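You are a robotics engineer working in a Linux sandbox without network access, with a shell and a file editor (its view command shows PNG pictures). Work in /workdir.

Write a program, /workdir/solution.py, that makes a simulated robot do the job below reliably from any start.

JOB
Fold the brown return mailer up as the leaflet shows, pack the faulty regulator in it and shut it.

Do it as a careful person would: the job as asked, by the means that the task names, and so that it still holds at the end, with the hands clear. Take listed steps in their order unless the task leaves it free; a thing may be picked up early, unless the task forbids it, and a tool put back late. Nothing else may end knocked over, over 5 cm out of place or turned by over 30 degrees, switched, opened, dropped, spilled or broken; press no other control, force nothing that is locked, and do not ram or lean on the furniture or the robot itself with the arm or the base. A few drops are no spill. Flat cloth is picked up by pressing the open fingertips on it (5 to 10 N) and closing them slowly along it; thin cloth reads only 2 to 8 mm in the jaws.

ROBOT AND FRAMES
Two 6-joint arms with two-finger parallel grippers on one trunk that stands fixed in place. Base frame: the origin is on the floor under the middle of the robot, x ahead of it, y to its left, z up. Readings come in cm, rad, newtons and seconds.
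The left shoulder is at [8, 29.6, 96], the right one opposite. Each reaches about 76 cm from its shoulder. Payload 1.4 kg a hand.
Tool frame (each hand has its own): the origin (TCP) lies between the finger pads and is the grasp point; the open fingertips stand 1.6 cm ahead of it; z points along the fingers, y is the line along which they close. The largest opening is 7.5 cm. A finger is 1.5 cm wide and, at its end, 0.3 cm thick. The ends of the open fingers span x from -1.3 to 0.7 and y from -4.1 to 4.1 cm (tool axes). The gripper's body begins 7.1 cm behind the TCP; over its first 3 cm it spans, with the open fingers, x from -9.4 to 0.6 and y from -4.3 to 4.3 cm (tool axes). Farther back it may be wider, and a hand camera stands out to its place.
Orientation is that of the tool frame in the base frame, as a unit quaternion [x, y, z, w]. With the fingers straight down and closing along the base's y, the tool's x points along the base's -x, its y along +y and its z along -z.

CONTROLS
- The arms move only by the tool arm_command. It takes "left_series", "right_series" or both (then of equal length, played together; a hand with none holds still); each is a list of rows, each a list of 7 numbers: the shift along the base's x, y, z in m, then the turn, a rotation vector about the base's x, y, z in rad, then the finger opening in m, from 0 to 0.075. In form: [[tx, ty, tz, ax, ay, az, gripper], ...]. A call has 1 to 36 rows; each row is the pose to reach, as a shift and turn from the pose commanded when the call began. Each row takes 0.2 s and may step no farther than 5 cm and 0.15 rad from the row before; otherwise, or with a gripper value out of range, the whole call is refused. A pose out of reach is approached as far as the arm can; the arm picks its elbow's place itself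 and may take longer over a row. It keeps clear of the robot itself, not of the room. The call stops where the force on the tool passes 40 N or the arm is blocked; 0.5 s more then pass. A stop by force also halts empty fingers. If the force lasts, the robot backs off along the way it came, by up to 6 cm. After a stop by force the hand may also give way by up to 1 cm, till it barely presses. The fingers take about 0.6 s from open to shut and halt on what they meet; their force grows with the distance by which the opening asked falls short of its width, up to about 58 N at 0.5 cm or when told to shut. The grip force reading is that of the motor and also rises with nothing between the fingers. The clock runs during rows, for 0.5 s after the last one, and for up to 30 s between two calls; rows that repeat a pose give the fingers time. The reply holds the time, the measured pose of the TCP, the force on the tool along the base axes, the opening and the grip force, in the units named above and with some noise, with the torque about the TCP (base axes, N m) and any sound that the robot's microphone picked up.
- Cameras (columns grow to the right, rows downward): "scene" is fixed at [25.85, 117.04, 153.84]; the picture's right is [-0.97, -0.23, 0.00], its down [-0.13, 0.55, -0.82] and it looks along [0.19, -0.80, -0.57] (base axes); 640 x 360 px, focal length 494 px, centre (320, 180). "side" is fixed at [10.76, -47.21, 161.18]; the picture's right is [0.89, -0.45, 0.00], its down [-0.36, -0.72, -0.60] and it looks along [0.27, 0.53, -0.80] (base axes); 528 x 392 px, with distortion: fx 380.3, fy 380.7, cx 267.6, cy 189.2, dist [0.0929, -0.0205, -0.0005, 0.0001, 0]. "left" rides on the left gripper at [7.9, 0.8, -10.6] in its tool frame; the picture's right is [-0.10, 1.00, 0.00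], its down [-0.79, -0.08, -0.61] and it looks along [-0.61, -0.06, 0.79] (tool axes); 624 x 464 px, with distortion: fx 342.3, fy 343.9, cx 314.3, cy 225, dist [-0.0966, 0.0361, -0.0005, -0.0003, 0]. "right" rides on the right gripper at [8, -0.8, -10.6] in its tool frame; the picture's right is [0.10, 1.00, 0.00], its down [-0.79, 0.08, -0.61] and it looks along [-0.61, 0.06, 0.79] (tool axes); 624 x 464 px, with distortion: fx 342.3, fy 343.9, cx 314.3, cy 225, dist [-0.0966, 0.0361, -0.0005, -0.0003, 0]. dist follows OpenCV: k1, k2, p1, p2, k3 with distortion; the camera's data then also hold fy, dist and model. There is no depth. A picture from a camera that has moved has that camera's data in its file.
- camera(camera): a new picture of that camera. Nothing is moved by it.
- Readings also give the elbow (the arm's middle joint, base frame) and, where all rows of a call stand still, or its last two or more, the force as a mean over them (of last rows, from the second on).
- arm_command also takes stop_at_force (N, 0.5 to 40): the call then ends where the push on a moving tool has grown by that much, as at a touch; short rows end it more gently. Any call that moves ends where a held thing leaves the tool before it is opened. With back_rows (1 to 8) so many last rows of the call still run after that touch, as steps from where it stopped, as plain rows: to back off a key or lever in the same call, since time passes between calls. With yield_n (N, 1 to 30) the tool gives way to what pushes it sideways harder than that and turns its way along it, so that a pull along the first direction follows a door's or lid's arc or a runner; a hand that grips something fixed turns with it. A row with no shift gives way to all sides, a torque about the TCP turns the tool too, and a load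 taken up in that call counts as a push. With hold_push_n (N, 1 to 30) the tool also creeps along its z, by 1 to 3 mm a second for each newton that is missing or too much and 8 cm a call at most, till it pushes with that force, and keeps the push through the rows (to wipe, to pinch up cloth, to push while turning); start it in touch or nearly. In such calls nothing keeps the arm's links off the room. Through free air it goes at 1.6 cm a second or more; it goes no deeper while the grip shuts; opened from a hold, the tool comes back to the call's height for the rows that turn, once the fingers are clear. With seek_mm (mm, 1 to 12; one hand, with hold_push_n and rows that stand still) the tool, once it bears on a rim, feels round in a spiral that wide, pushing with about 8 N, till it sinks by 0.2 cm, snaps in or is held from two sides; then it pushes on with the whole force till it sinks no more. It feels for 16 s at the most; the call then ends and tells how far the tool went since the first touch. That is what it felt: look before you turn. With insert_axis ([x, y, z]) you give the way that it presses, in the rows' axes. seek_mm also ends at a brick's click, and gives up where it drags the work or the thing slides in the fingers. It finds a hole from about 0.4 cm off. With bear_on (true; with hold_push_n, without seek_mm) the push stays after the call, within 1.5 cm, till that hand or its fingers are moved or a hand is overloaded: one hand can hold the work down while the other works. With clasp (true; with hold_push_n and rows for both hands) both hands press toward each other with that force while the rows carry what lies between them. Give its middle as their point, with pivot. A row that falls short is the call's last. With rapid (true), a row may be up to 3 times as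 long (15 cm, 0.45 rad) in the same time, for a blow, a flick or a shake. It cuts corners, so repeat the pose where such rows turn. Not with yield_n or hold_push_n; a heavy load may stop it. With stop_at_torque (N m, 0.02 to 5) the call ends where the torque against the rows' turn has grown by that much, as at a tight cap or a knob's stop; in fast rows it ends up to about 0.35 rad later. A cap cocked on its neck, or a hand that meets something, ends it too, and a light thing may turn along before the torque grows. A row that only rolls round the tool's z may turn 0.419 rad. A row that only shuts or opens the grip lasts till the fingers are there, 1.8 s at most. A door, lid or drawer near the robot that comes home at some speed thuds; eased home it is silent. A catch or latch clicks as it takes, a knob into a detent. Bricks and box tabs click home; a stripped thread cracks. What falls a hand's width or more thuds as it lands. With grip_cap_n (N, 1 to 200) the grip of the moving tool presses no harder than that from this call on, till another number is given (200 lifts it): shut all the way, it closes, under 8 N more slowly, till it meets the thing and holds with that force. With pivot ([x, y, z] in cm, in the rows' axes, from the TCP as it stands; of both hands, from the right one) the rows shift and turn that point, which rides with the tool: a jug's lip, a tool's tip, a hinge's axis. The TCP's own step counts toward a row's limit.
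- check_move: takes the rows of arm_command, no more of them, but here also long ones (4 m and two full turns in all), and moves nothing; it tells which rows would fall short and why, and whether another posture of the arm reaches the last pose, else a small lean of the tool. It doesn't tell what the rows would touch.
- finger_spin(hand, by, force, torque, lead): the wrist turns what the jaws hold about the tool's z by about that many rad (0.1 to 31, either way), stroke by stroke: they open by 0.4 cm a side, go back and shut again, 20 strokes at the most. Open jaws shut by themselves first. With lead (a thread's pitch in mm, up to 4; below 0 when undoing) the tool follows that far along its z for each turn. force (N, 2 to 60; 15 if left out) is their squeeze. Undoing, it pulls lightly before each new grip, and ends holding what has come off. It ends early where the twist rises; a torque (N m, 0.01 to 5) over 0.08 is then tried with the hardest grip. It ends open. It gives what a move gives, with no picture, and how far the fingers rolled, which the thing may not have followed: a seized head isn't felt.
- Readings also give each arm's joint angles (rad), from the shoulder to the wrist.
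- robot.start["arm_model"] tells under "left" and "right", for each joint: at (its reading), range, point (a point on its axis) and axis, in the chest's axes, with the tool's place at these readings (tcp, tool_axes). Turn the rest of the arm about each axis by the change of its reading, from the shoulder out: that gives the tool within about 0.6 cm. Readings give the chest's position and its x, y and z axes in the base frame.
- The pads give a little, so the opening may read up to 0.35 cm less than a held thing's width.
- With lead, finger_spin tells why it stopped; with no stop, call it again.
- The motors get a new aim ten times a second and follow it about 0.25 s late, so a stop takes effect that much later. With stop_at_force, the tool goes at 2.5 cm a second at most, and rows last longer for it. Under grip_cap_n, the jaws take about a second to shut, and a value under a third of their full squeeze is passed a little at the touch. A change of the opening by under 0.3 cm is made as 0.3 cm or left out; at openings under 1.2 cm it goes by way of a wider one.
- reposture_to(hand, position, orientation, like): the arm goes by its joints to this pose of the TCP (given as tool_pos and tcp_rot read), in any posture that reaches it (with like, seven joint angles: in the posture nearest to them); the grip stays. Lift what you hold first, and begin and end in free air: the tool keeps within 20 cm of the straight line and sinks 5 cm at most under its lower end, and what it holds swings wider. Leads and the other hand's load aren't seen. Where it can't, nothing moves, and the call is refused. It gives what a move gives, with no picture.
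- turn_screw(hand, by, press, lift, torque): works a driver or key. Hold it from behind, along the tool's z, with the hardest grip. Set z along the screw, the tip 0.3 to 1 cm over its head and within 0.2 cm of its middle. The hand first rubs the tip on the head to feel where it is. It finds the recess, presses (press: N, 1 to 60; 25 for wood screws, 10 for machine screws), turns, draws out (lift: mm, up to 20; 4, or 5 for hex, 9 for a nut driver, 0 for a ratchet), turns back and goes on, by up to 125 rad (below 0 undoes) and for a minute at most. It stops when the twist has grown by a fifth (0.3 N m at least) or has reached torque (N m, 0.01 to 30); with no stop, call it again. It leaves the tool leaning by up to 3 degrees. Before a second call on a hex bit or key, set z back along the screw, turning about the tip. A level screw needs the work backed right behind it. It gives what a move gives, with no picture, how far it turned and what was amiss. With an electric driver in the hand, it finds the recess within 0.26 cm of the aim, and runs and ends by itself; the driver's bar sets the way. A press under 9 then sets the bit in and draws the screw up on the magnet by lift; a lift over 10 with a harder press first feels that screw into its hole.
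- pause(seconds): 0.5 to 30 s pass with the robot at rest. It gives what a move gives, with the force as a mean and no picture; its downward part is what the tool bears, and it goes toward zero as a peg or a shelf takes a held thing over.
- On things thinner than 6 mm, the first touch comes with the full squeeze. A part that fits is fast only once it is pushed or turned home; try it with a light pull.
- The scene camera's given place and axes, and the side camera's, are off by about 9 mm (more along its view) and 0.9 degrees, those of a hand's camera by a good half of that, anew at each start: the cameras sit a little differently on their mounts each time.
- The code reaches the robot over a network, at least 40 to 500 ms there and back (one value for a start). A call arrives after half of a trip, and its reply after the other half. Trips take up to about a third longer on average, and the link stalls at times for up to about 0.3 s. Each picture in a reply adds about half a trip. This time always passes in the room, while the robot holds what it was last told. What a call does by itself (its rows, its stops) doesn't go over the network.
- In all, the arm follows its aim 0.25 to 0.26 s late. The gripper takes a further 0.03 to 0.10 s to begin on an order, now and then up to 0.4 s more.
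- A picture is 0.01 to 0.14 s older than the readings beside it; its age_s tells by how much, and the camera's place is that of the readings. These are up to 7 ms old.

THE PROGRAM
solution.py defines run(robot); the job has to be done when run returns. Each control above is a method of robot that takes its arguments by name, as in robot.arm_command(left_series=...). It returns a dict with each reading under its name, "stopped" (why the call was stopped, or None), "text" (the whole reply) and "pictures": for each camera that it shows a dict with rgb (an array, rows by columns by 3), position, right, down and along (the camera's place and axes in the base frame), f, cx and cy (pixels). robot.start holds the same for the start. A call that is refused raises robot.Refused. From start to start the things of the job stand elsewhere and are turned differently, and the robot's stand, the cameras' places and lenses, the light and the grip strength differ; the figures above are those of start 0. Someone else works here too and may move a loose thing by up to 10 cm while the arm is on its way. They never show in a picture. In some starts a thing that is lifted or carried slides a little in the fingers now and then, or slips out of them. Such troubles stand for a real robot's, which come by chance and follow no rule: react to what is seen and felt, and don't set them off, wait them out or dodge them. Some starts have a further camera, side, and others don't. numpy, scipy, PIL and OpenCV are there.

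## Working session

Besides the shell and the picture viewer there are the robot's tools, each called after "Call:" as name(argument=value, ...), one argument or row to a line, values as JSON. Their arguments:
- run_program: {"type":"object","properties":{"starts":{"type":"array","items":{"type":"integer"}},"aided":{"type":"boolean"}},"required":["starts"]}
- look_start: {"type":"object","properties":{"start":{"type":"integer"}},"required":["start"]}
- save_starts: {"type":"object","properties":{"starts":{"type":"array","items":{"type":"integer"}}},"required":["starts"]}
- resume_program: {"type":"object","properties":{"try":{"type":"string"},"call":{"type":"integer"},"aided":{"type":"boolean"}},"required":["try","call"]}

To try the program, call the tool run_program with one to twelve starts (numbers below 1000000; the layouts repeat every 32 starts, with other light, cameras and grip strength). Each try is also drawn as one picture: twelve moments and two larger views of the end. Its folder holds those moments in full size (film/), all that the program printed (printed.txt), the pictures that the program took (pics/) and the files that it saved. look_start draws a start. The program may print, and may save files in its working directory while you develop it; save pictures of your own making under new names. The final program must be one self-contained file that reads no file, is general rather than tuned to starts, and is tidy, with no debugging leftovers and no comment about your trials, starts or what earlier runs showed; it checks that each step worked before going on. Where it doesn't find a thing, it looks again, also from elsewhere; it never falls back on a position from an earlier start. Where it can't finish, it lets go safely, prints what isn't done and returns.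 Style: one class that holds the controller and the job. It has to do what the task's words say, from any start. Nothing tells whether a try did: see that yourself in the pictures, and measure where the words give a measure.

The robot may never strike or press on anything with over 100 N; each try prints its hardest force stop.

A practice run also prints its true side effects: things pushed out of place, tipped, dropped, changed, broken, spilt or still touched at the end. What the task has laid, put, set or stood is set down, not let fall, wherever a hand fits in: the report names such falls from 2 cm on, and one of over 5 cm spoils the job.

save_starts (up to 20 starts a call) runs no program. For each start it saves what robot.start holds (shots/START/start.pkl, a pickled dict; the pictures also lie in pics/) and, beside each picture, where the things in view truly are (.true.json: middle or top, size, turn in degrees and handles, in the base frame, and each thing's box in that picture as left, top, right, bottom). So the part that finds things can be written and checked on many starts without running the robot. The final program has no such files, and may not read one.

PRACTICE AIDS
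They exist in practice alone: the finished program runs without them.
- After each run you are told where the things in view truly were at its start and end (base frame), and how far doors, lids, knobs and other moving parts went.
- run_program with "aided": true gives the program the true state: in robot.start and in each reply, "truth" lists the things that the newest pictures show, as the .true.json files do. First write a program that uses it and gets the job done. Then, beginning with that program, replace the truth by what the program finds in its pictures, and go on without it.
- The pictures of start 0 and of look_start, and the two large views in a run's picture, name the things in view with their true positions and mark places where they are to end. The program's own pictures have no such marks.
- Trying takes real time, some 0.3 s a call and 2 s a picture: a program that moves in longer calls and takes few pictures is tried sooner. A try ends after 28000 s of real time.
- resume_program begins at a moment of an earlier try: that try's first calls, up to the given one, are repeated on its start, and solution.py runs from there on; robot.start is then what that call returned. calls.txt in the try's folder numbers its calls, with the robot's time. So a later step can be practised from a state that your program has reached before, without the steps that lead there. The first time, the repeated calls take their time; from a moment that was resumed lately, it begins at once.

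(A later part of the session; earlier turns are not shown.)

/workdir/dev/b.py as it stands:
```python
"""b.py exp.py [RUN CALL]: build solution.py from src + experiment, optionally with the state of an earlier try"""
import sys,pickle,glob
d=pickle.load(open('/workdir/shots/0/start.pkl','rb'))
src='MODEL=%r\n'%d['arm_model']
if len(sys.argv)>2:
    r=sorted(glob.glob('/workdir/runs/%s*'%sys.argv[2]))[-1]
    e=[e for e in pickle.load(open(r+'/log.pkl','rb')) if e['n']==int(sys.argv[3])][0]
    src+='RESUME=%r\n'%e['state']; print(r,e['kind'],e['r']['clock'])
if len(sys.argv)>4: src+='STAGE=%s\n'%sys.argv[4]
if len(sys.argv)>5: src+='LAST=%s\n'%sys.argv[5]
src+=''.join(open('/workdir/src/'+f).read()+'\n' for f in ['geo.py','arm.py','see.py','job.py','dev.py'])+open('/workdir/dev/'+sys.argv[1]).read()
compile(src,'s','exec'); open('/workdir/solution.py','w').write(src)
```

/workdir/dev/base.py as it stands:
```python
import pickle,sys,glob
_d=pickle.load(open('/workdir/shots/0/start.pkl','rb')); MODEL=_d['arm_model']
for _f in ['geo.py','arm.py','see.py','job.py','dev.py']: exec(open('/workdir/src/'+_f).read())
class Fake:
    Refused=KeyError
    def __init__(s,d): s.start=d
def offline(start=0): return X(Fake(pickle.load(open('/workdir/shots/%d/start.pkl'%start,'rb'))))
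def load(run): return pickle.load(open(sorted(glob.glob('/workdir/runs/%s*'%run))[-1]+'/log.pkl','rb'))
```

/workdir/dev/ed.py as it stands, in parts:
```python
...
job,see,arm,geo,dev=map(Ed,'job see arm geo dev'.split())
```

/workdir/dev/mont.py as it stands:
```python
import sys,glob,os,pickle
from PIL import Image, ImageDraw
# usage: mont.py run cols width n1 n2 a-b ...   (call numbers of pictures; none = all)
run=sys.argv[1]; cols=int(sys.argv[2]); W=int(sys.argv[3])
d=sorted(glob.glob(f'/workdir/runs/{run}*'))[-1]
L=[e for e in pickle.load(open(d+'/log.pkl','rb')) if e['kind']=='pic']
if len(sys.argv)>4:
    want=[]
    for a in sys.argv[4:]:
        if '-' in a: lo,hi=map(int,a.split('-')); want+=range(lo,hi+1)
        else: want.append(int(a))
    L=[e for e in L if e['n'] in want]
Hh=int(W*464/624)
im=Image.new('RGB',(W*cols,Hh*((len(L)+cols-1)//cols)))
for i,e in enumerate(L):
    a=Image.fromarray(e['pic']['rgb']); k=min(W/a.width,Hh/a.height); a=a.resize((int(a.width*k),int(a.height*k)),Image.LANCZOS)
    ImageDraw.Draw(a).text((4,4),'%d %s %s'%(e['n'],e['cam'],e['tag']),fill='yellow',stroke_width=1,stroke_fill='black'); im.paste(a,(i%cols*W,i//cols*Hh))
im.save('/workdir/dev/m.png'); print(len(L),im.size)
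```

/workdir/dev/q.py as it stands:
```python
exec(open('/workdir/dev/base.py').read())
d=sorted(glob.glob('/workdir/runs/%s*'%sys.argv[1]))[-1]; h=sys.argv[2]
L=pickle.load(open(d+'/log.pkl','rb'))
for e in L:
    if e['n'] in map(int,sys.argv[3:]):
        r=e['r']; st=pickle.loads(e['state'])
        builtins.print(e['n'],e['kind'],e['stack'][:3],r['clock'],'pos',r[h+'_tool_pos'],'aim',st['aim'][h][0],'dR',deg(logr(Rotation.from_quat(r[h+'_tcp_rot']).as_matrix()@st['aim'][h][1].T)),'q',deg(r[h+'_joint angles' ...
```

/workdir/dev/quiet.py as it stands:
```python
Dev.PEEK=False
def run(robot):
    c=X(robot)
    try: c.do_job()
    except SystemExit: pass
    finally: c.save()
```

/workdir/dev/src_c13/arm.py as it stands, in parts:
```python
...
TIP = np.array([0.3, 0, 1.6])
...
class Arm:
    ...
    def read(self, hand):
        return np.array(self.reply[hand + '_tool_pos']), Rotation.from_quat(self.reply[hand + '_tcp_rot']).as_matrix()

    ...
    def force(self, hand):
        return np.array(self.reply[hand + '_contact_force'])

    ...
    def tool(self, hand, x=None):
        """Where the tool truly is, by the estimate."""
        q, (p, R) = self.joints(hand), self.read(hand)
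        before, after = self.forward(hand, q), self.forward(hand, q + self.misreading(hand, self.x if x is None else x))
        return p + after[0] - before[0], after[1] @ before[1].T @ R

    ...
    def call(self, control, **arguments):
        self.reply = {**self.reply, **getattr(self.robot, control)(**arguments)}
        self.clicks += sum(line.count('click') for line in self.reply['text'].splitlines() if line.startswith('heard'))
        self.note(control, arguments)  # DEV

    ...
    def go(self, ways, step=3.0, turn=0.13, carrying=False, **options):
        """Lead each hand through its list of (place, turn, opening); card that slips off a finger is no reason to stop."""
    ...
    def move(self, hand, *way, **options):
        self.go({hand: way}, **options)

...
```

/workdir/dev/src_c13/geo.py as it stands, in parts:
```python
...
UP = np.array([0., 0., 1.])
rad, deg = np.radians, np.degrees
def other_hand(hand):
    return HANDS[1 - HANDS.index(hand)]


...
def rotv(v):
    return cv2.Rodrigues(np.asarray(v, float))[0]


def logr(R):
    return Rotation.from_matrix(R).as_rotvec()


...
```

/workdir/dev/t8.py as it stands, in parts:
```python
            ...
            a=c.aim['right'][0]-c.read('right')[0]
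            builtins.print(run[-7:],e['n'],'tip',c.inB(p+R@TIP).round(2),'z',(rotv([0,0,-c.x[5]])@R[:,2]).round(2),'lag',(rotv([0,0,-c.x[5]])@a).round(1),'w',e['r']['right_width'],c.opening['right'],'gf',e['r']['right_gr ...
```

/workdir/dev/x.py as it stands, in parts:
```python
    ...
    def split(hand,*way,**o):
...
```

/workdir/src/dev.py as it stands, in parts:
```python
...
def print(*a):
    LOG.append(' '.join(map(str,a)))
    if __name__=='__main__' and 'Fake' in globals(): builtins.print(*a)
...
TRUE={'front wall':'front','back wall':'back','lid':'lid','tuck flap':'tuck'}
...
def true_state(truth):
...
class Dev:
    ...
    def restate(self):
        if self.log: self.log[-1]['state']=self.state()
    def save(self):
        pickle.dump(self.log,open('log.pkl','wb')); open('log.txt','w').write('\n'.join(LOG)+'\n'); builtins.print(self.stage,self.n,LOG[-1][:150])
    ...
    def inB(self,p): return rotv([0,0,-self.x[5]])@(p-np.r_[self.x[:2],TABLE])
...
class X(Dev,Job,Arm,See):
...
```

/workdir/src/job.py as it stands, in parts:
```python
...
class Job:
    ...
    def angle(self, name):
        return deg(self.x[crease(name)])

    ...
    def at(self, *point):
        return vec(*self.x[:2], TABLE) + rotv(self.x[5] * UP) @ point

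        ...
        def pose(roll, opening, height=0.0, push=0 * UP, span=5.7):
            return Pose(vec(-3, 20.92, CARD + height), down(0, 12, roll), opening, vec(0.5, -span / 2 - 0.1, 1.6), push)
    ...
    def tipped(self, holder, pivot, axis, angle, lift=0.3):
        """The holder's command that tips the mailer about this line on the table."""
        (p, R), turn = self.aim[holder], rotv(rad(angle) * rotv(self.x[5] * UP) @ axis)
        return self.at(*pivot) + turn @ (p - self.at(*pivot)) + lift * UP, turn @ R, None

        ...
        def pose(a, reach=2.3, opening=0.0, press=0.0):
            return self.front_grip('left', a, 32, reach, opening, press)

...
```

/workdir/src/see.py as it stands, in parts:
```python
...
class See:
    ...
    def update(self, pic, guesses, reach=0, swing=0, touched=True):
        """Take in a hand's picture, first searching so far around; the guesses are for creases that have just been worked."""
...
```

```bash
cd /workdir && python3 dev/q.py 106_start105 right 296 297 298 299 300 316 317 318 319 320 321 | cut -c1-260; python3 dev/mont.py 106_start105 2 520 295 298 315 318; python3 dev/q.py 106_start102 left 272 273 274 275 276 301 302 303 304 305 | cut -c1-260;  python3 dev/q.py 106_start102 right 272 273 274 275 301 302 303 304 | cut -c1-260
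```

```text
296 move ['go', 'move', 'travel'] 869.1 pos [34.34, -32.95, 83.25] aim [ 34.42 -32.88  83.29] dR [-0.03  0.46 -0.08] q [ -7.  -8.   0. 157. -10.  89.   1.] F [4.2, -0.8, -1.1] M [0.05, 0.09, -0.05] False
297 move ['wait', 'picture', 'pack'] 870.7 pos [34.3, -32.94, 83.22] aim [ 34.42 -32.88  83.29] dR [-0.03  0.46 -0.08] q [ -7.  -8.   0. 157. -10.  89.   1.] F [3.4, 0.2, -1.0] M [0.0, 0.04, -0.03] False
298 pic ['picture', 'pack', 'achieve'] 870.7 pos [34.3, -32.94, 83.22] aim [ 34.42 -32.88  83.29] dR [-0.03  0.46 -0.08] q [ -7.  -8.   0. 157. -10.  89.   1.] F [3.4, 0.2, -1.0] M [0.0, 0.04, -0.03] 0.121
299 move ['go', 'move', 'pack'] 873.9 pos [39.25, -33.18, 77.23] aim [ 39.5  -33.12  77.17] dR [-0.07  0.41  0.12] q [ -6.  19.   0. 154. -38.  89.   1.] F [-3.5, -0.4, 1.7] M [-0.02, 0.05, 0.02] False
300 move ['go', 'move', 'pack'] 876.3 pos [39.44, -33.1, 77.28] aim [ 39.5  -33.12  77.17] dR [-0.03  0.05  0.26] q [ -6.  19.   0. 154. -39.  89.   1.] F [0.4, 0.3, 1.0] M [-0.02, 0.03, 0.08] False
316 move ['go', 'move', 'travel'] 910.1 pos [38.04, -30.38, 83.38] aim [ 38.05 -30.33  83.39] dR [-0.14  0.53  0.41] q [  9.   4.   0. 143.   2. 120.  43.] F [4.0, -0.1, -2.1] M [0.02, 0.13, 0.09] False
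317 move ['wait', 'picture', 'pack'] 911.7 pos [38.02, -30.46, 83.42] aim [ 38.05 -30.33  83.39] dR [-0.03  0.46  0.07] q [  9.   4.   0. 143.   2. 120.  43.] F [3.6, 1.3, -1.2] M [0.01, 0.06, 0.01] False
318 pic ['picture', 'pack', 'achieve'] 911.7 pos [38.02, -30.46, 83.42] aim [ 38.05 -30.33  83.39] dR [-0.03  0.46  0.07] q [  9.   4.   0. 143.   2. 120.  43.] F [3.6, 1.3, -1.2] M [0.01, 0.06, 0.01] 0.119
319 move ['go', 'move', 'pack'] 914.9 pos [41.78, -33.66, 77.34] aim [ 42.01 -33.48  77.27] dR [ 0.06  0.12 -0.13] q [  3.  23.   0. 142. -23. 119.  37.] F [-2.6, 0.1, 3.6] M [-0.01, 0.02, -0.02] False
320 move ['go', 'move', 'pack'] 916.9 pos [41.85, -33.58, 77.31] aim [ 42.01 -33.48  77.27] dR [ 0.06  0.12 -0.13] q [  3.  23.   0. 142. -23. 119.  37.] F [-0.5, 0.8, 1.4] M [0.0, 0.02, 0.04] False
321 move ['go', 'move', 'pack'] 925.1 pos [40.16, 7.66, 83.25] aim [40.49  7.85 83.6 ] dR [-0.8   0.52  0.12] q [ 43.  35.   0. 101.   3.  72. -17.] F [-4.1, -4.7, -0.9] M [0.08, -0.05, 0.09] False
4 (1040, 772)
272 move ['go', 'roll_in', 'lock_side'] 679.0 pos [39.83, 33.35, 76.35] aim [39.98 33.28 76.26] dR [0.26 0.21 0.16] q [-27.  39.   0. 122.   7.  39. -11.] F [-2.4, -2.6, 3.1] M [0.0, 0.0, 0.01] False
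273 move ['go', 'move', 'roll_in'] 680.2 pos [40.08, 30.59, 76.31] aim [40.12 30.51 76.35] dR [-0.1   0.07 -0.  ] q [-23.  38.   0. 126.  -1.  39.  -4.] F [2.2, 2.0, -2.7] M [-0.06, -0.03, -0.06] False
274 move ['go', 'move', 'roll_in'] 681.8 pos [40.07, 30.59, 76.31] aim [40.12 30.51 76.35] dR [-0.1   0.07 -0.  ] q [-23.  38.   0. 126.  -1.  39.  -4.] F [1.0, 1.6, -3.2] M [-0.06, 0.02, -0.03] False
275 move ['go', 'move', 'roll_in'] 688.7 pos [40.79, 16.69, 78.37] aim [40.8  16.67 78.34] dR [-0.18  0.26 -0.03] q [ 24.  23.   0. 129.  -1. 102.  23.] F [0.1, 0.6, 1.8] M [0.01, 0.02, -0.06] False
276 move ['wait', 'roll_in', 'lock_side'] 709.3 pos [40.6, 16.73, 78.25] aim [40.8  16.67 78.34] dR [-0.04  0.26 -0.11] q [ 24.  23.   0. 129.  -1. 102.  23.] F [1.3, 0.7, -0.9] M [0.0, 0.04, -0.05] False
301 move ['go', 'roll_in', 'lock_side'] 761.8 pos [39.36, 33.47, 76.25] aim [39.39 33.44 76.29] dR [ 0.27 -0.11  0.3 ] q [-28.  39.   0. 124.   6.  39. -10.] F [-2.4, -1.5, 2.9] M [0.04, 0.02, 0.0] False
302 move ['go', 'move', 'roll_in'] 763.0 pos [39.76, 31.11, 76.09] aim [39.58 30.66 76.38] dR [ 2.01 -0.69  0.33] q [-23.  37.   0. 129.  -3.  41.  -4.] F [0.9, 5.1, -1.6] M [-0.03, 0.01, -0.04] False
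303 move ['go', 'move', 'roll_in'] 764.6 pos [39.77, 31.13, 76.09] aim [39.58 30.66 76.38] dR [ 1.98 -0.82  0.39] q [-23.  37.   0. 129.  -3.  41.  -4.] F [1.3, 4.1, -2.1] M [-0.02, 0.03, -0.01] False
304 move ['go', 'move', 'roll_in'] 771.0 pos [40.66, 16.42, 78.6] aim [40.44 16.84 78.36] dR [-1.13 -0.39 -0.26] q [ 24.  23.   0. 130.  -2. 102.  24.] F [0.5, -0.7, 2.6] M [-0.02, 0.08, -0.07] False
305 move ['wait', 'roll_in', 'lock_side'] 791.6 pos [40.68, 16.43, 78.52] aim [40.44 16.84 78.36] dR [-0.79 -0.49 -0.17] q [ 24.  23.   0. 130.  -2. 102.  24.] F [0.3, -0.1, 3.3] M [-0.08, 0.08, -0.04] False
272 move ['go', 'roll_in', 'lock_side'] 679.0 pos [37.65, 3.4, 77.28] aim [36.56  1.82 76.16] dR [ 4.13 -2.87  0.6 ] q [ 38.  43.   0. 100.  14.  55. -45.] F [-0.3, 2.7, 7.6] M [-0.29, -0.21, 0.0] False
273 move ['go', 'move', 'roll_in'] 680.2 pos [37.64, 3.36, 77.26] aim [36.56  1.82 76.16] dR [ 3.93 -2.88  0.61] q [ 38.  43.   0. 100.  14.  55. -45.] F [0.1, 3.2, 7.1] M [-0.25, -0.19, 0.01] False
274 move ['go', 'move', 'roll_in'] 681.8 pos [37.4, 3.61, 77.32] aim [36.54  2.06 75.78] dR [ 5.1  -1.74  1.2 ] q [ 40.  44.   0.  94.  23.  60. -45.] F [-2.5, -6.8, 14.3] M [0.72, -0.27, 0.16] False
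275 move ['go', 'move', 'roll_in'] 688.7 pos [37.42, 3.63, 77.33] aim [36.54  2.06 75.78] dR [ 5.02 -1.66  1.23] q [ 40.  44.   0.  94.  23.  61. -45.] F [-2.2, -5.7, 15.3] M [0.58, -0.24, 0.19] False
301 move ['go', 'roll_in', 'lock_side'] 761.8 pos [37.61, 3.46, 77.37] aim [36.56  1.82 76.15] dR [ 4.64 -2.69  0.73] q [ 38.  42.   0. 101.  14.  55. -45.] F [2.1, 4.4, 7.3] M [-0.33, -0.18, 0.04] False
302 move ['go', 'move', 'roll_in'] 763.0 pos [37.55, 3.05, 77.18] aim [36.56  1.82 76.15] dR [ 3.69 -2.5   0.44] q [ 38.  43.   0. 101.  15.  55. -45.] F [-4.0, -1.9, 7.3] M [0.21, -0.23, -0.15] False
303 move ['go', 'move', 'roll_in'] 764.6 pos [37.32, 3.15, 77.28] aim [36.54  2.06 75.78] dR [ 4.15 -0.89  0.9 ] q [ 40.  44.   0.  94.  24.  61. -45.] F [-3.2, -10.5, 20.2] M [0.88, -0.38, 0.14] False
304 move ['go', 'move', 'roll_in'] 771.0 pos [37.35, 3.31, 77.25] aim [36.54  2.06 75.78] dR [ 4.06 -1.35  1.04] q [ 40.  44.   0.  94.  24.  61. -45.] F [-1.9, -6.0, 20.5] M [0.31, -0.33, 0.13] False
```

View /workdir/dev/m.png

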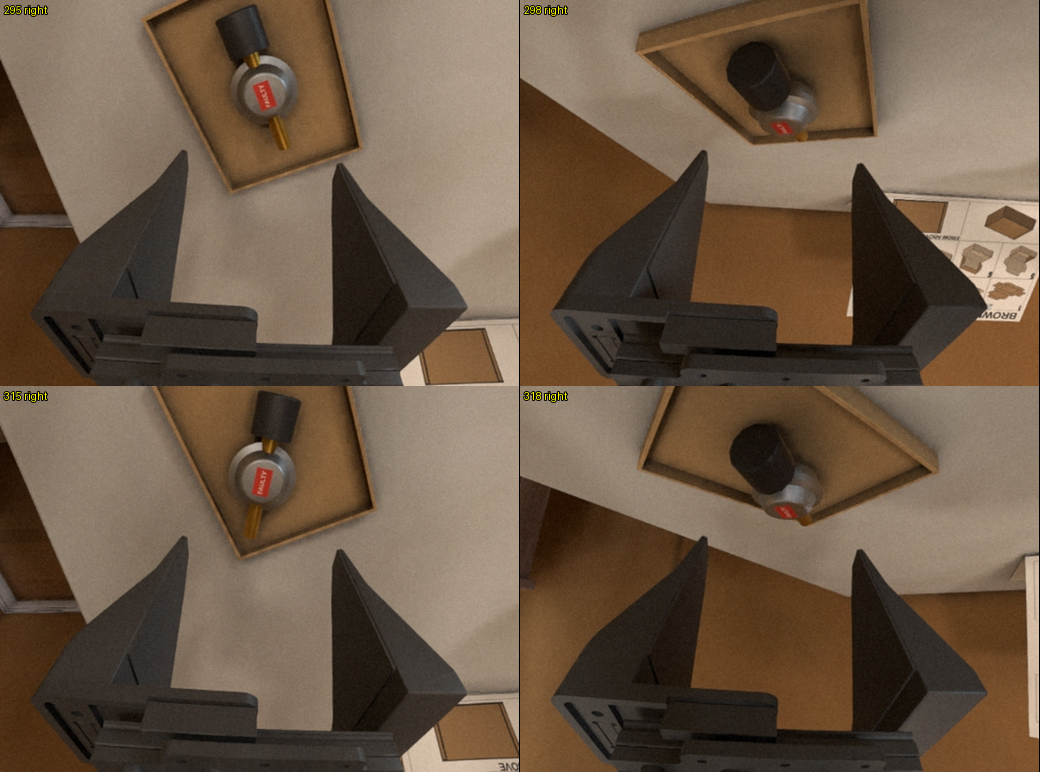

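```bash
cd /workdir && sed -n '1,31p;/def front_grip/,/def hold_tuck/p;/def tipped/,/def fold_ear/p' src/job.py; grep -n "^TIP\|^BLADE\|^Pose" src/*.py; sed -n '/def aim_for/,/def [a-z_]*(self.*:$/p' src/arm.py; cat dev/split.py
```

```text
SIDE = {'L': -1, 'R': 1}
WORKER = {'L': 'left', 'R': 'right'}
ATTEMPTS = 4
# Corners of the two shut fingertips.
BLADE = np.array([(-1.5, -0.45, 0.3), (-1.5, 0.45, 0.3), (0.6, -0.45, 0.3), (0.6, 0.45, 0.3), (0.6, 0, 1.6), (-0.8, 0, 1.6)])
OUTLINE = RIM_POINT[~RIM_FOLD][::3, :2]
STAND_SCALE = np.array([1, 1, 15.])
TRAY_HALF, CLEAR_DEPTH = np.array([8, 6.5]), 41
# Swing, pitch, roll and distance of the views that tell how an arm misreads itself.
CALIBRATION_VIEWS = ((0, 10, 0, 36), (35, 15, 15, 26), (-35, 20, -20, 24), (0, 35, 0, 24))
SEARCH_PLACES = ((48, -20), (48, 0), (48, 24), (56, -34), (38, -34), (48, 42), (60, 10))


def finger(side, opening):
    """The end of the pad on this side of the tool."""
    return TIP + (0, side * opening / 2, 0)


def backed_off(pose, by):
    return pose._replace(place=pose.place - by * pose.turn[:, 2], push=np.zeros(3))


def shifted(pose, *by):
    return pose._replace(place=pose.place + by)


def change_of(begin, end):
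    """From one stand (x, y, turn) to another, turning the shorter way."""
    return np.r_[end[:2] - begin[:2], rad(wrap(deg(end[2] - begin[2])))]


    def front_grip(self, hand, a, pitch, reach=2.0, opening=0.0, press=0.0):
        """The front wall between the fingers, the hand leaning to its own side."""
        s = -1 if hand == 'left' else 1
        R, t = self.panel('front', front=a)
        turn = R @ self.panel('front', front=90)[0].T @ down(90 + s * 90, pitch)
        return Pose(R @ (s * 3.5, -5.645 - reach, 0) + t, turn, opening, push=-press * UP)

    def check_pinch(self, hand):
        print('   pinch', self.reply[hand + '_width'])  # DEV
        if not 0.08 < self.reply[hand + '_width'] < 1.2:
            raise Hitch('the fingers did not take the card')

    def carried(self, pose, goal):
        """The poses by which a hand that holds the mailer so lifts it to another stand."""
        change = change_of(self.x[STAND], goal)
        change[:2] = change[:2] @ rotv(self.x[5] * UP)[:2, :2]
        lifted = [self.placed([shifted(pose, 0, 0, 0.8)], share * change)[0] for share in np.linspace(0, 1, 14)]
        return [shifted(pose, 0, 0, -TABLE) for pose in lifted + self.placed([pose], change)]

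    def hold_tuck(self, hand):
    def tipped(self, holder, pivot, axis, angle, lift=0.3):
        """The holder's command that tips the mailer about this line on the table."""
        (p, R), turn = self.aim[holder], rotv(rad(angle) * rotv(self.x[5] * UP) @ axis)
        return self.at(*pivot) + turn @ (p - self.at(*pivot)) + lift * UP, turn @ R, None

    def raise_front_wall(self):
        """Tip the mailer back by its lid, slide one finger under the front wall, pinch that and turn it past upright."""
        holder, hand = HANDS

        def pose(a, reach=2.3, opening=0.0, press=0.0):
            return self.front_grip('left', a, 32, reach, opening, press)

        def poses():
            pinch = pose(40)
            low = pinch._replace(place=vec(-3.5, -8.6, 1.0), opening=6.5, point=finger(-1, 6.5))
            way = [shifted(low, 0, -4.5, 4), shifted(low, 0, -4, 0.2), low]
            way += [Pose(low.place + (pinch.place - low.place) * k, low.turn, 6.5 * (1 - k), finger(-1, 6.5 * (1 - k))) for k in np.linspace(0.2, 1, 5)]
            way += [pinch] * 3 + [pose(a, press=5) for a in np.linspace(45, 98, 9)]
            return way + [pose(a) for a in (90, 75, 60)] + [pose(60, opening=3.5)] * 3 + [pose(60, 9, 3.5)]
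        self.hold_tuck(holder)
        outside, under, *way = self.approach(hand, poses, 'front', True)
        held = *self.aim[holder], None
        self.go({holder: [self.tipped(holder, (0, 5.8, 0), (-1, 0, 0), (30 + self.attempt) * (self.angle('front') < 20), 0.6)], hand: [outside]}, step=1)
        self.move(hand, under, step=1)
        self.peek(hand)  # DEV
        self.move(holder, held, step=1)
        self.release(holder)
        self.move(hand, *way[:-16], step=1.5)
        self.check_pinch(hand)
        self.park(holder)
        self.move(hand, *way[-16:-7], step=1.5)
        self.wait(12)
        self.peek(hand)  # DEV
        self.move(hand, *way[-7:], step=1.5)
        self.look(hand, front=57)

    def hold_front(self, hand, pitch=25):
        """Pinch the front wall, set it upright and press the mailer on the table at its second stand."""
        if self.holder == hand:
            return
        self.release(other_hand(hand))
        self.park(other_hand(hand))
        goal, within = self.second_stand(), 1.2 if self.attempt else 2.4

        def poses():
            rest, wide = max(self.angle('front'), 62), np.interp(self.angle('front'), [45, 58, 85], [5.2, 4, 3.2])
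            way = [self.front_grip(hand, rest, pitch, *grip) for grip in ((10, wide), (6, wide), (2, wide), (2, 0), (2, 0), (2, 0))]
            way += [self.front_grip(hand, a, pitch, press=press) for a, press in zip(np.linspace(rest, 91, 5), np.linspace(4, 14, 5))]
            if self.off(goal) < within:
                return way
            moved = self.carried(self.front_grip(hand, 91, pitch), goal)
            return way[:-2] + moved + [moved[-1]._replace(push=way[-1].push)]
        way = self.approach(hand, poses, 'front' if self.off(goal) < within else 'floor', True)
        self.move(hand, *way[:5], step=1.5)
        self.check_pinch(hand)
        self.holder = hand
        if self.off(goal) >= within:
            self.expect(STAND, goal, (0.7, 0.7, rad(3)))
        self.expect(crease('front'), rad(91), rad(2))
        self.move(hand, *way[5:], step=1.5, turn=0.08, carrying=True)
        self.overview(other_hand(hand))

    # ---- ears and side walls

    def fold_ear(self, wall, side):
src/arm.py:5:TIP = np.array([0.3, 0, 1.6])
src/arm.py:10:Pose = namedtuple('Pose', 'place turn opening point push square', defaults=(0.0, TIP, np.zeros(3), False))
src/job.py:5:BLADE = np.array([(-1.5, -0.45, 0.3), (-1.5, 0.45, 0.3), (0.6, -0.45, 0.3), (0.6, 0.45, 0.3), (0.6, 0, 1.6), (-0.8, 0, 1.6)])
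    def aim_for(self, hand, p, R, point, push):
        """The pose to command so that this point of the tool is truly at p and pushes with that force."""
        q = self.inverse(hand, p - R @ point, R)[0]
        at, turn, axes, points = self.forward(hand, q + self.x[OFFSET[hand]])
        after = self.forward(hand, q - 0.7 * self.x[PLAY[hand]] + np.cross(axes, p - points) @ push / 100 / STIFFNESS)
        return p - R @ point + after[0] - at, after[1] @ turn.T @ R

    def plan(self, hand, poses, moving=None, pinch=False):
def run(robot):
    c=X(robot); move=c.move
    def split(hand,*way,**o):
        import sys
        if len(way)<8 or sys._getframe(2).f_code.co_name not in WHERE: return move(hand,*way,**o)
        for i in range(0,len(way),EVERY):
            move(hand,*way[i:i+EVERY],**o)
            c.call('camera',camera=CAM or hand); pose,ang=true_state(c.truth); p,R=c.tool(hand)
            print('#%d'%c.n,i,' '.join('%s %.0f'%(k,ang[k]) for k in NAMES if k in ang),'tilt',None if pose is None else pose[4],'tip',c.inB(p+R@TIP).round(1),'F',(rotv([0,0,-c.x[5]])@c.force(hand)).round(0),c.reply[hand+'_width'])
    X.move=lambda s,*a,**o: split(*a,**o)
    try: c.do_job()
    except SystemExit: pass
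    finally: c.save()
```

```bash
cd /workdir && cat > dev/tip.py <<'E'
"""tip.py first: how far the holder really turned when it tipped the mailer for roll_in, and how the finger fared"""
exec(open('/workdir/dev/base.py').read())
for d in sorted(glob.glob('/workdir/runs/*')):
    k=int(d.split('/')[-1].split('_')[0])
    if k<int(sys.argv[1]): continue
    try: L=pickle.load(open(d+'/log.pkl','rb'))
    except Exception: continue
    s=d.split('/')[-1]
    for i,e in enumerate(L):
        if e['stack'][:2]==['go','roll_in']:
            st=pickle.loads(e['state']); h=st['holder']; w=other_hand(h)
            Rm=lambda e: Rotation.from_quat(e['r'][h+'_tcp_rot']).as_matrix()
            t=rotv([0,0,-st['x'][5]])@deg(logr(Rm(e)@Rm(L[i-1]).T)); dz=e['r'][h+'_tool_pos'][2]-L[i-1]['r'][h+'_tool_pos'][2]
            n=L[i+1]; dev=np.array(n['r'][w+'_tool_pos'])-pickle.loads(n['state'])['aim'][w][0]
            s+=' | %s turn %.1f (x %.1f) dz %.2f dev %.2f'%(w[0],abs(t[1]),t[0],dz,np.linalg.norm(dev))
    builtins.print(s); del L
E
timeout 570 python3 dev/tip.py 100
```

```text
100_start78 | r turn 6.6 (x 0.5) dz 0.48 dev 0.25 | l turn 7.0 (x 0.2) dz 0.47 dev 0.23
101_start79 | r turn 6.2 (x -0.3) dz 0.58 dev 0.10 | l turn 6.4 (x 0.3) dz 0.48 dev 0.07
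101_start80 | r turn 6.6 (x 0.2) dz 0.56 dev 0.19 | l turn 7.3 (x 0.5) dz 0.60 dev 0.10
101_start81 | r turn 6.7 (x -0.1) dz 0.48 dev 0.10 | l turn 6.7 (x 0.2) dz 0.52 dev 0.27
101_start82 | r turn 6.2 (x 0.3) dz 0.56 dev 0.16 | l turn 7.1 (x 0.4) dz 0.37 dev 0.12
101_start83 | r turn 6.3 (x 0.4) dz 0.58 dev 0.11 | l turn 6.8 (x 0.0) dz 0.55 dev 0.11
101_start84 | r turn 6.3 (x 0.3) dz 0.52 dev 0.15 | l turn 6.8 (x 0.3) dz 0.57 dev 0.15
102_start85 | r turn 5.1 (x -0.1) dz 0.53 dev 0.05 | l turn 7.0 (x 0.5) dz 0.37 dev 0.42
102_start86 | r turn 6.5 (x -0.2) dz 0.42 dev 0.22 | l turn 7.0 (x 0.0) dz 0.43 dev 0.05
102_start87 | r turn 5.1 (x -0.5) dz 0.54 dev 0.19 | l turn 6.8 (x 0.1) dz 0.54 dev 0.14
102_start88 | r turn 6.5 (x 0.0) dz 0.48 dev 0.25 | l turn 7.0 (x 0.2) dz 0.40 dev 0.50
102_start89
102_start90 | r turn 5.7 (x -0.0) dz 0.61 dev 0.27 | l turn 7.2 (x 0.2) dz 0.11 dev 0.37
103_start89 | r turn 6.4 (x 0.3) dz 0.69 dev 0.23 | l turn 7.3 (x 0.1) dz 0.56 dev 0.22
103_start91 | r turn 6.2 (x 0.1) dz 0.56 dev 0.11 | l turn 6.4 (x 0.3) dz 0.49 dev 0.08
103_start92 | r turn 6.8 (x 0.2) dz 0.56 dev 0.11 | l turn 7.1 (x 0.2) dz 0.71 dev 0.19
103_start93 | r turn 6.0 (x 0.4) dz 0.61 dev 0.12 | l turn 7.1 (x 0.2) dz 0.08 dev 0.48
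103_start94 | r turn 5.5 (x 0.3) dz 0.48 dev 0.24 | l turn 7.0 (x 0.3) dz 0.57 dev 0.14
103_start95 | r turn 6.9 (x 0.1) dz 0.37 dev 0.39 | l turn 6.4 (x 0.7) dz 0.68 dev 0.37
104_start100 | r turn 6.1 (x 0.2) dz 0.50 dev 0.12 | l turn 7.2 (x 0.5) dz 0.57 dev 0.20
104_start101 | r turn 6.7 (x 0.5) dz 0.55 dev 0.47 | l turn 7.1 (x 0.4) dz 0.38 dev 0.15
104_start96 | r turn 4.5 (x -0.3) dz 0.50 dev 0.17 | l turn 7.1 (x 0.1) dz 0.37 dev 0.15
104_start97 | r turn 6.5 (x 0.6) dz 0.59 dev 0.19 | l turn 7.4 (x -0.1) dz 0.50 dev 0.25
104_start98 | r turn 6.7 (x -0.2) dz 0.53 dev 0.21 | l turn 7.1 (x 0.5) dz 0.51 dev 0.16
104_start99 | r turn 4.7 (x -0.1) dz 0.49 dev 0.14 | l turn 7.3 (x 0.5) dz 0.39 dev 0.18
105_start93
106_start102 | r turn 5.8 (x 0.3) dz 0.59 dev 0.13 | l turn 7.3 (x 0.9) dz 0.00 dev 0.10 | l turn 7.1 (x 0.6) dz 0.09 dev 0.57
106_start103 | r turn 6.5 (x 0.2) dz 0.64 dev 0.22 | l turn 7.0 (x 0.6) dz 0.64 dev 0.04
106_start104 | r turn 7.1 (x 0.3) dz 0.57 dev 0.27 | l turn 6.7 (x 0.6) dz 0.57 dev 0.42
106_start105 | r turn 6.2 (x 0.3) dz 0.67 dev 0.17 | l turn 7.3 (x 0.4) dz 0.58 dev 0.17
106_start106 | r turn 6.0 (x 0.2) dz 0.62 dev 0.18 | l turn 6.9 (x 0.5) dz 0.44 dev 0.18
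106_start107 | r turn 5.8 (x -0.2) dz 0.51 dev 0.18 | l turn 7.0 (x 0.4) dz 0.63 dev 0.08
```

```bash
cd /workdir && cat > dev/x.py <<'E'
def run(robot):
    c=X(robot); holder=c.holder; hand=other_hand(holder); s=-1 if hand=='left' else 1
    held=*c.aim[holder],None
    def peek(tag):
        c.call('camera',camera='scene'); pose,ang=true_state(c.truth)
        z={TRUE[t['name'][20:]]:t['centre'][2] for t in c.truth if 'now' in t and t['name'][20:] in TRUE}
        print(tag,'tilt',pose[4],'z floor',pose[2],{k:v for k,v in z.items() if k[:5] in('inner','outer')},'front',ang.get('front'),'hz %.2f'%c.read(holder)[0][2],'aim %.2f'%c.aim[holder][0][2],'F',c.force(holder))
    try:
        peek('flat')
        for lift,a in ((1.0,7.5),(1.4,7.5),(1.0,10),(0.65,7.5),(0.3,7.5)):
            c.go({holder:[c.tipped(holder,(-s*9.3,0,0),(0,-s,0),a,lift)]},step=1); peek((lift,a))
            c.move(holder,held,step=.5); peek('flat')
    finally: c.save()
E
python3 dev/b.py x.py 106_start102 271
```

```text
/workdir/runs/106_start102 pic 676.2
```

Call:
resume_program(
  try="106_start102",
  call=271,
  aided=true,
)

```text
start 102: the program ran to its end; ended at 692 s after 21 calls; force stops 0; side effects: rp mailer front is still touched; picture: runs/107_start102/film.png
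truly, at the start (base frame, cm): brown return mailer middle [41.0, 11.3, 74.1], turned -53.0 degrees; faulty regulator middle [44.3, -23.3, 76.0], turned 34.0 degrees; brown return mailer inside top [41.4, 11.6, 74.3], turned -53.0 degrees; brown return mailer left front ear middle [27.6, 15.4, 74.1], turned to -0.0 degrees (shut 90.0, open 0.0); brown return mailer left outer wall middle [33.7, 20.8, 74.1], turned to -0.0 degrees (shut 90.0, open 0.0); brown return mailer left wall top middle [31.9, 23.2, 74.1], turned to 0.0 degrees (shut 90.0, open 0.0); brown return mailer left inner wall middle [30.1, 25.5, 74.1], turned to 0.0 degrees (shut 90.0, open 0.0); brown return mailer front wall middle [34.5, 6.3, 74.1], turned to 0.0 degrees (shut 90.0, open 0.0); brown return mailer left back ear middle [40.6, 25.4, 74.1], turned to 0.0 degrees (shut 90.0, open 0.0); brown return mailer back wall middle [47.6, 16.4, 74.1], turned to -0.0 degrees (shut 90.0, open 0.0); brown return mailer right front ear middle [41.5, -2.8, 74.1], turned to -0.0 degrees (shut 90.0, open 0.0); brown return mailer left lid wing middle [48.0, 29.4, 74.1], turned to 0.0 degrees (shut 90.0, open 0.0); brown return mailer right outer wall middle [48.3, 1.8, 74.1], turned to -0.0 degrees (shut 90.0, open 0.0); regulator tray middle [43.9, -23.5, 74.7], turned 34.0 degrees; brown return mailer lid middle [54.1, 21.3, 74.1], turned to -0.0 degrees (shut 90.0, open 0.0); brown return mailer right wall top middle [50.2, -0.6, 74.1], turned to 0.0 degrees (shut 90.0, open 0.0)
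truly, at the end (base frame, cm): brown return mailer middle [42.5, 10.0, 74.1], turned -86.0 degrees; faulty regulator middle [44.3, -23.3, 76.0], turned 34.0 degrees; brown return mailer inside top [42.9, 10.1, 74.3], turned -86.0 degrees; brown return mailer front wall middle [36.9, 9.7, 76.8], turned to 91.4 degrees (shut 90.0, open 0.0); brown return mailer right inner wall middle [43.0, 1.4, 76.8], turned to 86.6 degrees (shut 90.0, open 0.0); brown return mailer right wall top middle [43.0, 1.0, 79.4], turned to 92.7 degrees (shut 90.0, open 0.0); brown return mailer right outer wall middle [43.0, 0.7, 76.8], turned to 89.5 degrees (shut 90.0, open 0.0); brown return mailer left inner wall middle [41.4, 27.9, 74.2], turned to -0.0 degrees (shut 90.0, open 0.0); brown return mailer left wall top middle [41.5, 25.0, 74.2], turned to -0.0 degrees (shut 90.0, open 0.0); brown return mailer right back ear middle [46.3, 1.2, 76.7], turned to 89.5 degrees (shut 90.0, open 0.0); brown return mailer left outer wall middle [41.7, 22.0, 74.2], turned to 0.5 degrees (shut 90.0, open 0.0); brown return mailer back wall middle [48.2, 10.4, 76.8], turned to 88.3 degrees (shut 90.0, open 0.0); brown return mailer left front ear middle [38.8, 18.5, 76.6], turned to 97.4 degrees (shut 90.0, open 0.0); brown return mailer lid middle [48.5, 10.4, 84.9], turned to -0.4 degrees (shut 90.0, open 0.0); brown return mailer left back ear middle [45.2, 19.3, 76.7], turned to 88.3 degrees (shut 90.0, open 0.0); brown return mailer right lid wing middle [49.1, 0.3, 85.1], turned to 0.2 degrees (shut 90.0, open 0.0)
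truly, parts that move: brown return mailer left front ear turns from 90 (shut) to 0 (open) degrees: -0 at the start, -0 to 164.3 on the way, 97.4 at the end; brown return mailer left outer wall turns from 90 (shut) to 0 (open) degrees: -0 at the start, -0 to 4.8 on the way, 0.5 at the end; brown return mailer left wall top turns from 90 (shut) to 0 (open) degrees: 0 at the start, 0 to 0 on the way, -0 at the end; brown return mailer left inner wall turns from 90 (shut) to 0 (open) degrees: 0 at the start, 0 to 0 on the way, -0 at the end; brown return mailer front wall turns from 90 (shut) to 0 (open) degrees: 0 at the start, -0.1 to 95.9 on the way, 91.4 at the end; brown return mailer left back ear turns from 90 (shut) to 0 (open) degrees: 0 at the start, -51.6 to 149.3 on the way, 88.3 at the end; brown return mailer back wall turns from 90 (shut) to 0 (open) degrees: -0 at the start, -0.1 to 152.6 on the way, 88.3 at the end; brown return mailer right front ear turns from 90 (shut) to 0 (open) degrees: -0 at the start, -0 to 156.4 on the way, 89.5 at the end
13 292 flat tilt 0.0 z floor 74.1 {'innerR': 76.8, 'outerR': 76.8, 'innerL': 74.2, 'outerL': 74.2} front 91.4 hz 77.25 aim 75.78 F [-2.2 -7.4 15.9]
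```

```bash
cd /workdir && cat runs/107*/log.txt | cut -c1-200; tail -5 runs/107*/printed.txt
```

```text
flat tilt 0.0 z floor 74.1 {'innerR': 76.8, 'outerR': 76.8, 'innerL': 74.3, 'outerL': 74.2} front 90.7 hz 77.28 aim 75.78 F [-1.9 -4.4 19.9]
(1.0, 7.5) tilt 3.0 z floor 74.7 {'innerL': 75.9, 'innerR': 76.8, 'outerR': 76.8, 'outerL': 75.5} front 90.2 hz 77.68 aim 76.86 F [3.6 5.1 4.8]
flat tilt 0.0 z floor 74.1 {'innerR': 76.8, 'outerR': 76.8, 'innerL': 74.3, 'outerL': 74.2} front 91.0 hz 77.30 aim 75.78 F [-2.6 -7.7 16. ]
(1.4, 7.5) tilt 3.0 z floor 74.6 {'innerR': 76.8, 'outerR': 76.8, 'innerL': 75.6, 'outerL': 75.2} front 90.6 hz 77.71 aim 77.26 F [4.4 4.6 1.3]
flat tilt 0.0 z floor 74.1 {'innerR': 76.8, 'outerR': 76.8, 'innerL': 74.3, 'outerL': 74.2} front 91.2 hz 77.32 aim 75.78 F [-2.5 -6.9 15. ]
(1.0, 10) tilt 6.0 z floor 75.1 {'innerL': 77.0, 'innerR': 76.9, 'outerR': 76.8, 'outerL': 76.3} front 90.6 hz 77.76 aim 76.89 F [4.4 3.2 4.9]
flat tilt 0.0 z floor 74.1 {'innerR': 76.8, 'outerR': 76.8, 'innerL': 74.2, 'outerL': 74.2} front 91.3 hz 77.31 aim 75.78 F [-3.2 -6.9 16.6]
(0.65, 7.5) tilt 3.0 z floor 74.7 {'innerL': 75.9, 'innerR': 76.8, 'outerR': 76.8, 'outerL': 75.4} front 90.5 hz 77.54 aim 76.51 F [0.9 3.4 7.8]
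flat tilt 0.0 z floor 74.1 {'innerR': 76.8, 'outerR': 76.8, 'innerL': 74.2, 'outerL': 74.2} front 91.3 hz 77.26 aim 75.78 F [-3.4 -6.5 16.1]
(0.3, 7.5) tilt 2.0 z floor 74.4 {'innerR': 76.8, 'innerL': 75.1, 'outerR': 76.8, 'outerL': 74.9} front 90.6 hz 77.34 aim 76.16 F [3.2 4.3 7.5]
flat tilt 0.0 z floor 74.1 {'innerR': 76.8, 'outerR': 76.8, 'innerL': 74.2, 'outerL': 74.2} front 91.4 hz 77.25 aim 75.78 F [-2.2 -7.4 15.9]
13 292 flat tilt 0.0 z floor 74.1 {'innerR': 76.8, 'outerR': 76.8, 'innerL': 74.2, 'outerL': 74.2} front 91.4 hz 77.25 aim 75.78 F [-2.2 -7.4 15.9]
```

```bash
cd /workdir && cat > /tmp/f.py <<'E'
exec(open('/workdir/dev/base.py').read())
for run in ('101_start84','104_start97','106_start103','104_start98','104_start99','106_start106','106_start107'):
    L=load(run)
    for i,e in enumerate(L):
        if e['stack'][:3]==['go','move','roll_in'] and L[i-1]['stack'][0]=='wait':
            for f in L[i-1:i+1]:
                st=pickle.loads(f['state']); h=other_hand(st['holder']); c=offline(21); c.__dict__.update(st); c.reply=f['r']; p,R=c.tool(h)
                if h=='left': builtins.print(run,f['n'],h,'t %.1f'%f['r']['clock'],'tip',c.inB(p+R@TIP).round(1),'F',(rotv([0,0,-c.x[5]])@c.force(h)).round(0),'w',f['r'][h+'_width'],'grip',f['r'][h+'_grip_force'],st['clicks'],f['r']['stopped'] and f['r']['text'][f['r']['text'].find('stopped'):][:420])
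    del L
E
python3 /tmp/f.py; sed -n '/def go/,/def wait/p' src/arm.py
```

```text
101_start84 265 left t 733.5 tip [-7.3 -1.2  2.4] F [-1. -1.  3.] w 3.67 grip 0.2 0 None
101_start84 266 left t 735.8 tip [-8.7 -0.9  1.5] F [4. 4. 2.] w 0.86 grip 47.0 0 None
104_start97 300 left t 764.6 tip [-7.3 -1.1  2.4] F [-1.  0.  4.] w 3.66 grip 0.5 0 None
104_start97 301 left t 767.3 tip [-8.7 -0.8  1.6] F [1. 1. 4.] w 0.92 grip 7.0 0 None
106_start103 251 left t 693.7 tip [-7.5 -1.1  2.3] F [-1. -1.  4.] w 3.65 grip 0.2 0 None
106_start103 252 left t 696.6 tip [-8.9 -0.9  1.6] F [1. 2. 3.] w 0.92 grip 7.2 0 None
104_start98 291 left t 759.4 tip [-7.5 -1.   2.5] F [-1. -0.  2.] w 3.67 grip 0.8 0 None
104_start98 292 left t 761.6 tip [-8.8 -0.9  1.6] F [-0. -4.  8.] w 0.88 grip 23.2 0 None
104_start99 288 left t 757.2 tip [-7.4 -1.1  2.4] F [-0. -0.  4.] w 3.66 grip 0.6 0 None
104_start99 289 left t 759.5 tip [-8.7 -0.9  1.7] F [0. 2. 8.] w 0.86 grip 45.7 0 None
106_start106 268 left t 735.8 tip [-7.5 -1.1  2.3] F [-0.  0.  3.] w 3.74 grip 0.8 0 None
106_start106 269 left t 738.2 tip [-9.  -0.9  1.6] F [2. 1. 6.] w 0.85 grip 45.8 0 None
106_start107 288 left t 813.2 tip [-7.5 -1.1  2.3] F [1. 1. 2.] w 3.69 grip 1.2 0 None
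106_start107 289 left t 815.6 tip [-8.9 -0.9  1.4] F [0. 1. 1.] w 0.9 grip 17.4 0 None
    def go(self, ways, step=3.0, turn=0.13, carrying=False, **options):
        """Lead each hand through its list of (place, turn, opening); card that slips off a finger is no reason to stop."""
        series = {hand: self.rows(hand, way, step, turn) for hand, way in ways.items()}
        count = max(map(len, series.values()))
        series = {hand: [rows[int(np.ceil((i + 1) * len(rows) / count)) - 1] for i in range(count)] for hand, rows in series.items()}
        for first in range(0, count, 36):
            call = {}
            for hand, rows in series.items():
                p0, R0 = self.aim[hand]
                call[hand + '_series'] = [[*((p - p0) / 100).tolist(), *logr(R @ R0.T).tolist(), float(np.clip(g, 0, 7.5)) / 100]
                                          for p, R, g in rows[first:first + 36]]
            self.call('arm_command', **call, **options)
            stopped = self.reply['stopped'] or ''
            short = stopped or 'out of reach' in self.reply['text']
            wanted = {hand: series[hand][first:] if hand in series else [(*self.aim[hand], self.opening[hand])] for hand in HANDS}
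            for hand in HANDS:
                if hand in series and not short:
                    p, R, self.opening[hand] = wanted[hand][:36][-1]
                    self.aim[hand] = p, R
                elif hand in series or stopped:
                    self.aim[hand], self.opening[hand] = self.read(hand), self.reply[hand + '_width']
                    self.adrift.add(hand)
            self.restate()  # DEV
            if 'left the tool' in stopped and not carrying:
                row = int(re.search(r'row (\d+)', stopped)[1])
                return self.go({hand: way[row:] or way[-1:] for hand, way in wanted.items()}, step + 0.1, turn + 0.005, **options)
            if short:
                raise Hitch(stopped or 'a hand fell short of its aim')

    def move(self, hand, *way, **options):
        self.go({hand: way}, **options)

    def insist(self, hand, pose, most=1.5):
        """Make up for what the soft joints give under load, by no more than so far."""
        begin = self.aim[hand][0]
        for _ in range(3):
            p, R = self.tool(hand)
            miss = pose.place - p - R @ pose.point
            if np.linalg.norm(miss) < 0.15:
                return
            shift = self.aim[hand][0] + miss - begin
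            self.move(hand, (begin + shift * min(1, most / np.linalg.norm(shift)), None, None))

    def travel(self, hand, target, **options):
        """Go to the target round whatever is in the way. After a stop, the commanded pose is named anew there."""
        p, R, opening = target
        opening = self.opening[hand] if opening is None else opening
        stations, way = self.route(hand, self.inverse(hand, p, R)[0] + self.x[OFFSET[hand]], max(opening, self.opening[hand])), []
        for a, b in zip(stations, stations[1:]):
            fine = [self.forward(hand, q)[:2] for q in np.linspace(a, b, 12)]
            need = max(max(np.linalg.norm(u[0] - v[0]) / 4, np.linalg.norm(logr(u[1] @ v[1].T)) / 0.125) for u, v in zip(fine, fine[1:]))
            way += [(*self.forward(hand, q)[:2], None) for q in np.linspace(a, b, int(11 * need) + 2)[1:]]
        way = [(p1, R1, None if i < 2 else opening) for i, (p1, R1, _) in enumerate(way[:-1])] + [(p, R, opening)]
        self.move(hand, *way, step=4.5, turn=0.14, **options)
        if hand in self.adrift:
            self.call('reposture_to', hand=hand, position=p.tolist(), orientation=Rotation.from_matrix(R).as_quat().tolist(),
                      like=self.reply[hand + '_joint angles'])
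            self.adrift.remove(hand)
            self.restate()  # DEV
```

```bash
cd /workdir && cat > /tmp/f.py <<'E'
exec(open('/workdir/dev/base.py').read())
c=offline(21)
for run in ('101_start84','104_start97','106_start103','104_start98','104_start99','106_start106','106_start107'):
    L=load(run); on=0
    for i,f in enumerate(L):
        if f['stack'][:3]==['go','move','roll_in'] and L[i-1]['stack'][0]=='wait': on=1
        elif on and 'roll_in' in f['stack'][:3] and f['stack'][0]=='go':
            st=pickle.loads(f['state']); h=other_hand(st['holder']); c.__dict__.update(st); c.reply=f['r']; p,R=c.tool(h); t=f['r']['text']
            if h=='left': builtins.print(run[4:],f['n'],'t %.1f'%f['r']['clock'],'tip',c.inB(p+R@TIP).round(1),'dz %.1f'%(c.aim[h][0][2]-c.read(h)[0][2]),'F',(rotv([0,0,-c.x[5]])@c.force(h)).round(0),'w',f['r'][h+'_width'],'grip',f['r'][h+'_grip_force'],st['clicks'],t[t.find('42 N'):][:330] if '42 N' in t else '')
        else: on=0
    del L
E
python3 /tmp/f.py
```

```text
start84 267 t 738.0 tip [-9.  -1.5  2.6] dz 0.4 F [ 2.  5. -7.] w 0.9 grip 31.4 0 
start84 268 t 741.1 tip [-9.2 -1.7  2. ] dz -0.7 F [-0. -2. 16.] w 0.9 grip 30.8 0 
start84 269 t 742.7 tip [-9.2 -1.9  1.6] dz -0.9 F [-2. -5. 27.] w 0.9 grip 31.5 0 
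start84 270 t 744.2 tip [-9.2 -1.5  1.9] dz 0.0 F [-3. -8. 17.] w 0.9 grip 31.3 2 42 N
stopped in row 3 (left hand): the force on the tool passed its limit at 42 N (the readings are from after the stop); the commanded pose is now the measured one
start97 302 t 769.3 tip [-9.3 -1.7  2.6] dz 0.4 F [  3.   5. -10.] w 0.86 grip 31.9 0 
start97 303 t 772.7 tip [-9.3 -2.   1.8] dz -0.6 F [ 0.  2. 10.] w 0.88 grip 32.2 0 
start97 304 t 774.0 tip [-9.4 -2.1  1.5] dz -1.0 F [-2. -6. 27.] w 0.88 grip 32.7 0 
start97 305 t 775.4 tip [-9.5 -1.7  1.7] dz 0.0 F [-2. -8. 15.] w 0.88 grip 32.4 2 
start103 253 t 698.7 tip [-9.4 -1.6  2.8] dz 0.2 F [  2.   5. -11.] w 0.88 grip 33.0 0 
start103 254 t 701.8 tip [-9.4 -1.8  2. ] dz -0.6 F [-4. -2. 13.] w 0.88 grip 33.3 0 
start103 255 t 703.4 tip [-9.5 -2.   1.6] dz -0.9 F [-3. -5. 28.] w 0.88 grip 33.5 0 
start103 256 t 704.9 tip [-9.6 -1.6  1.9] dz 0.0 F [-3. -7. 15.] w 0.88 grip 34.3 2 
start98 293 t 763.7 tip [-9.3 -1.5  2.6] dz 0.4 F [ 2.  5. -9.] w 0.95 grip 8.1 0 
start98 294 t 766.7 tip [-9.4 -1.8  1.8] dz -0.4 F [-1. -3.  9.] w 0.95 grip 8.5 2 
start99 290 t 761.5 tip [-9.1 -1.4  2.8] dz 0.2 F [ 2.  4. -2.] w 0.92 grip 6.4 0 
start99 291 t 764.8 tip [-9.1 -1.6  2. ] dz -0.8 F [ 0. -1. 13.] w 0.96 grip 6.8 2 
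start106 270 t 740.3 tip [-9.2 -1.5  2.8] dz 0.2 F [ 1.  4. -8.] w 0.88 grip 31.6 0 
start106 271 t 743.4 tip [-9.3 -1.6  2.3] dz -0.9 F [-1. -4. 24.] w 0.88 grip 31.7 0 
start106 272 t 744.9 tip [-9.4 -1.8  1.8] dz -1.1 F [-1. -8. 31.] w 0.88 grip 31.7 2 
start107 290 t 817.8 tip [-9.4 -1.7  2.5] dz 0.4 F [ 0.  1. -9.] w 0.93 grip 7.7 0 
start107 291 t 821.1 tip [-9.4 -1.9  1.7] dz -0.4 F [-2. -3.  4.] w 0.93 grip 8.7 0 
start107 292 t 822.7 tip [-9.4 -1.9  1.3] dz -0.6 F [ 0. -1. 13.] w 0.96 grip 9.2 2 
```

```bash
cd /workdir && cat > /tmp/e.py <<'E'
exec(open('/workdir/dev/ed.py').read())
job("""(0, -s, 0), 7.5)], hand: [way.pop(0)]}, step=1)
            self.move(hand, way.pop(0), step=1)
""","""(0, -s, 0), 9.5 + self.attempt)], hand: [way.pop(0)]}, step=1)
            self.move(hand, way.pop(0), step=1)
            self.tilt_peek()  # DEV
""")
job("def tipped(self, holder, pivot, axis, angle, lift=0.3):","def tipped(self, holder, pivot, axis, angle):")
job("(p - self.at(*pivot)) + lift * UP","(p - self.at(*pivot)) + 0.6 * UP")
job("(self.angle('front') < 20), 0.6)]","(self.angle('front') < 20))]")
dev("    def trouble(self):","""    def tilt_peek(self):
        if self.truth is None: return
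        self.call('camera',camera='scene'); pose,ang=true_state(self.truth); self.log[-1]['tag']='peek'
        print('   tipped',None if pose is None else pose[4],{TRUE[t['name'][20:]]:t['centre'][2] for t in self.truth if 'now' in t and 'inner' in t['name']}); self.restate()
    def trouble(self):""")
E
python3 /tmp/e.py; grep -n "tipped(" src/job.py | cut -c1-170; python3 dev/b.py quiet.py
```

```text
459:    def tipped(self, holder, pivot, axis, angle):
481:        self.go({holder: [self.tipped(holder, (0, 5.8, 0), (-1, 0, 0), (30 + self.attempt) * (self.angle('front') < 20))], hand: [outside]}, step=1)
616:            self.go({holder: [self.tipped(holder, (-s * 9.3, 0, 0), (0, -s, 0), 9.5 + self.attempt)], hand: [way.pop(0)]}, step=1)
```

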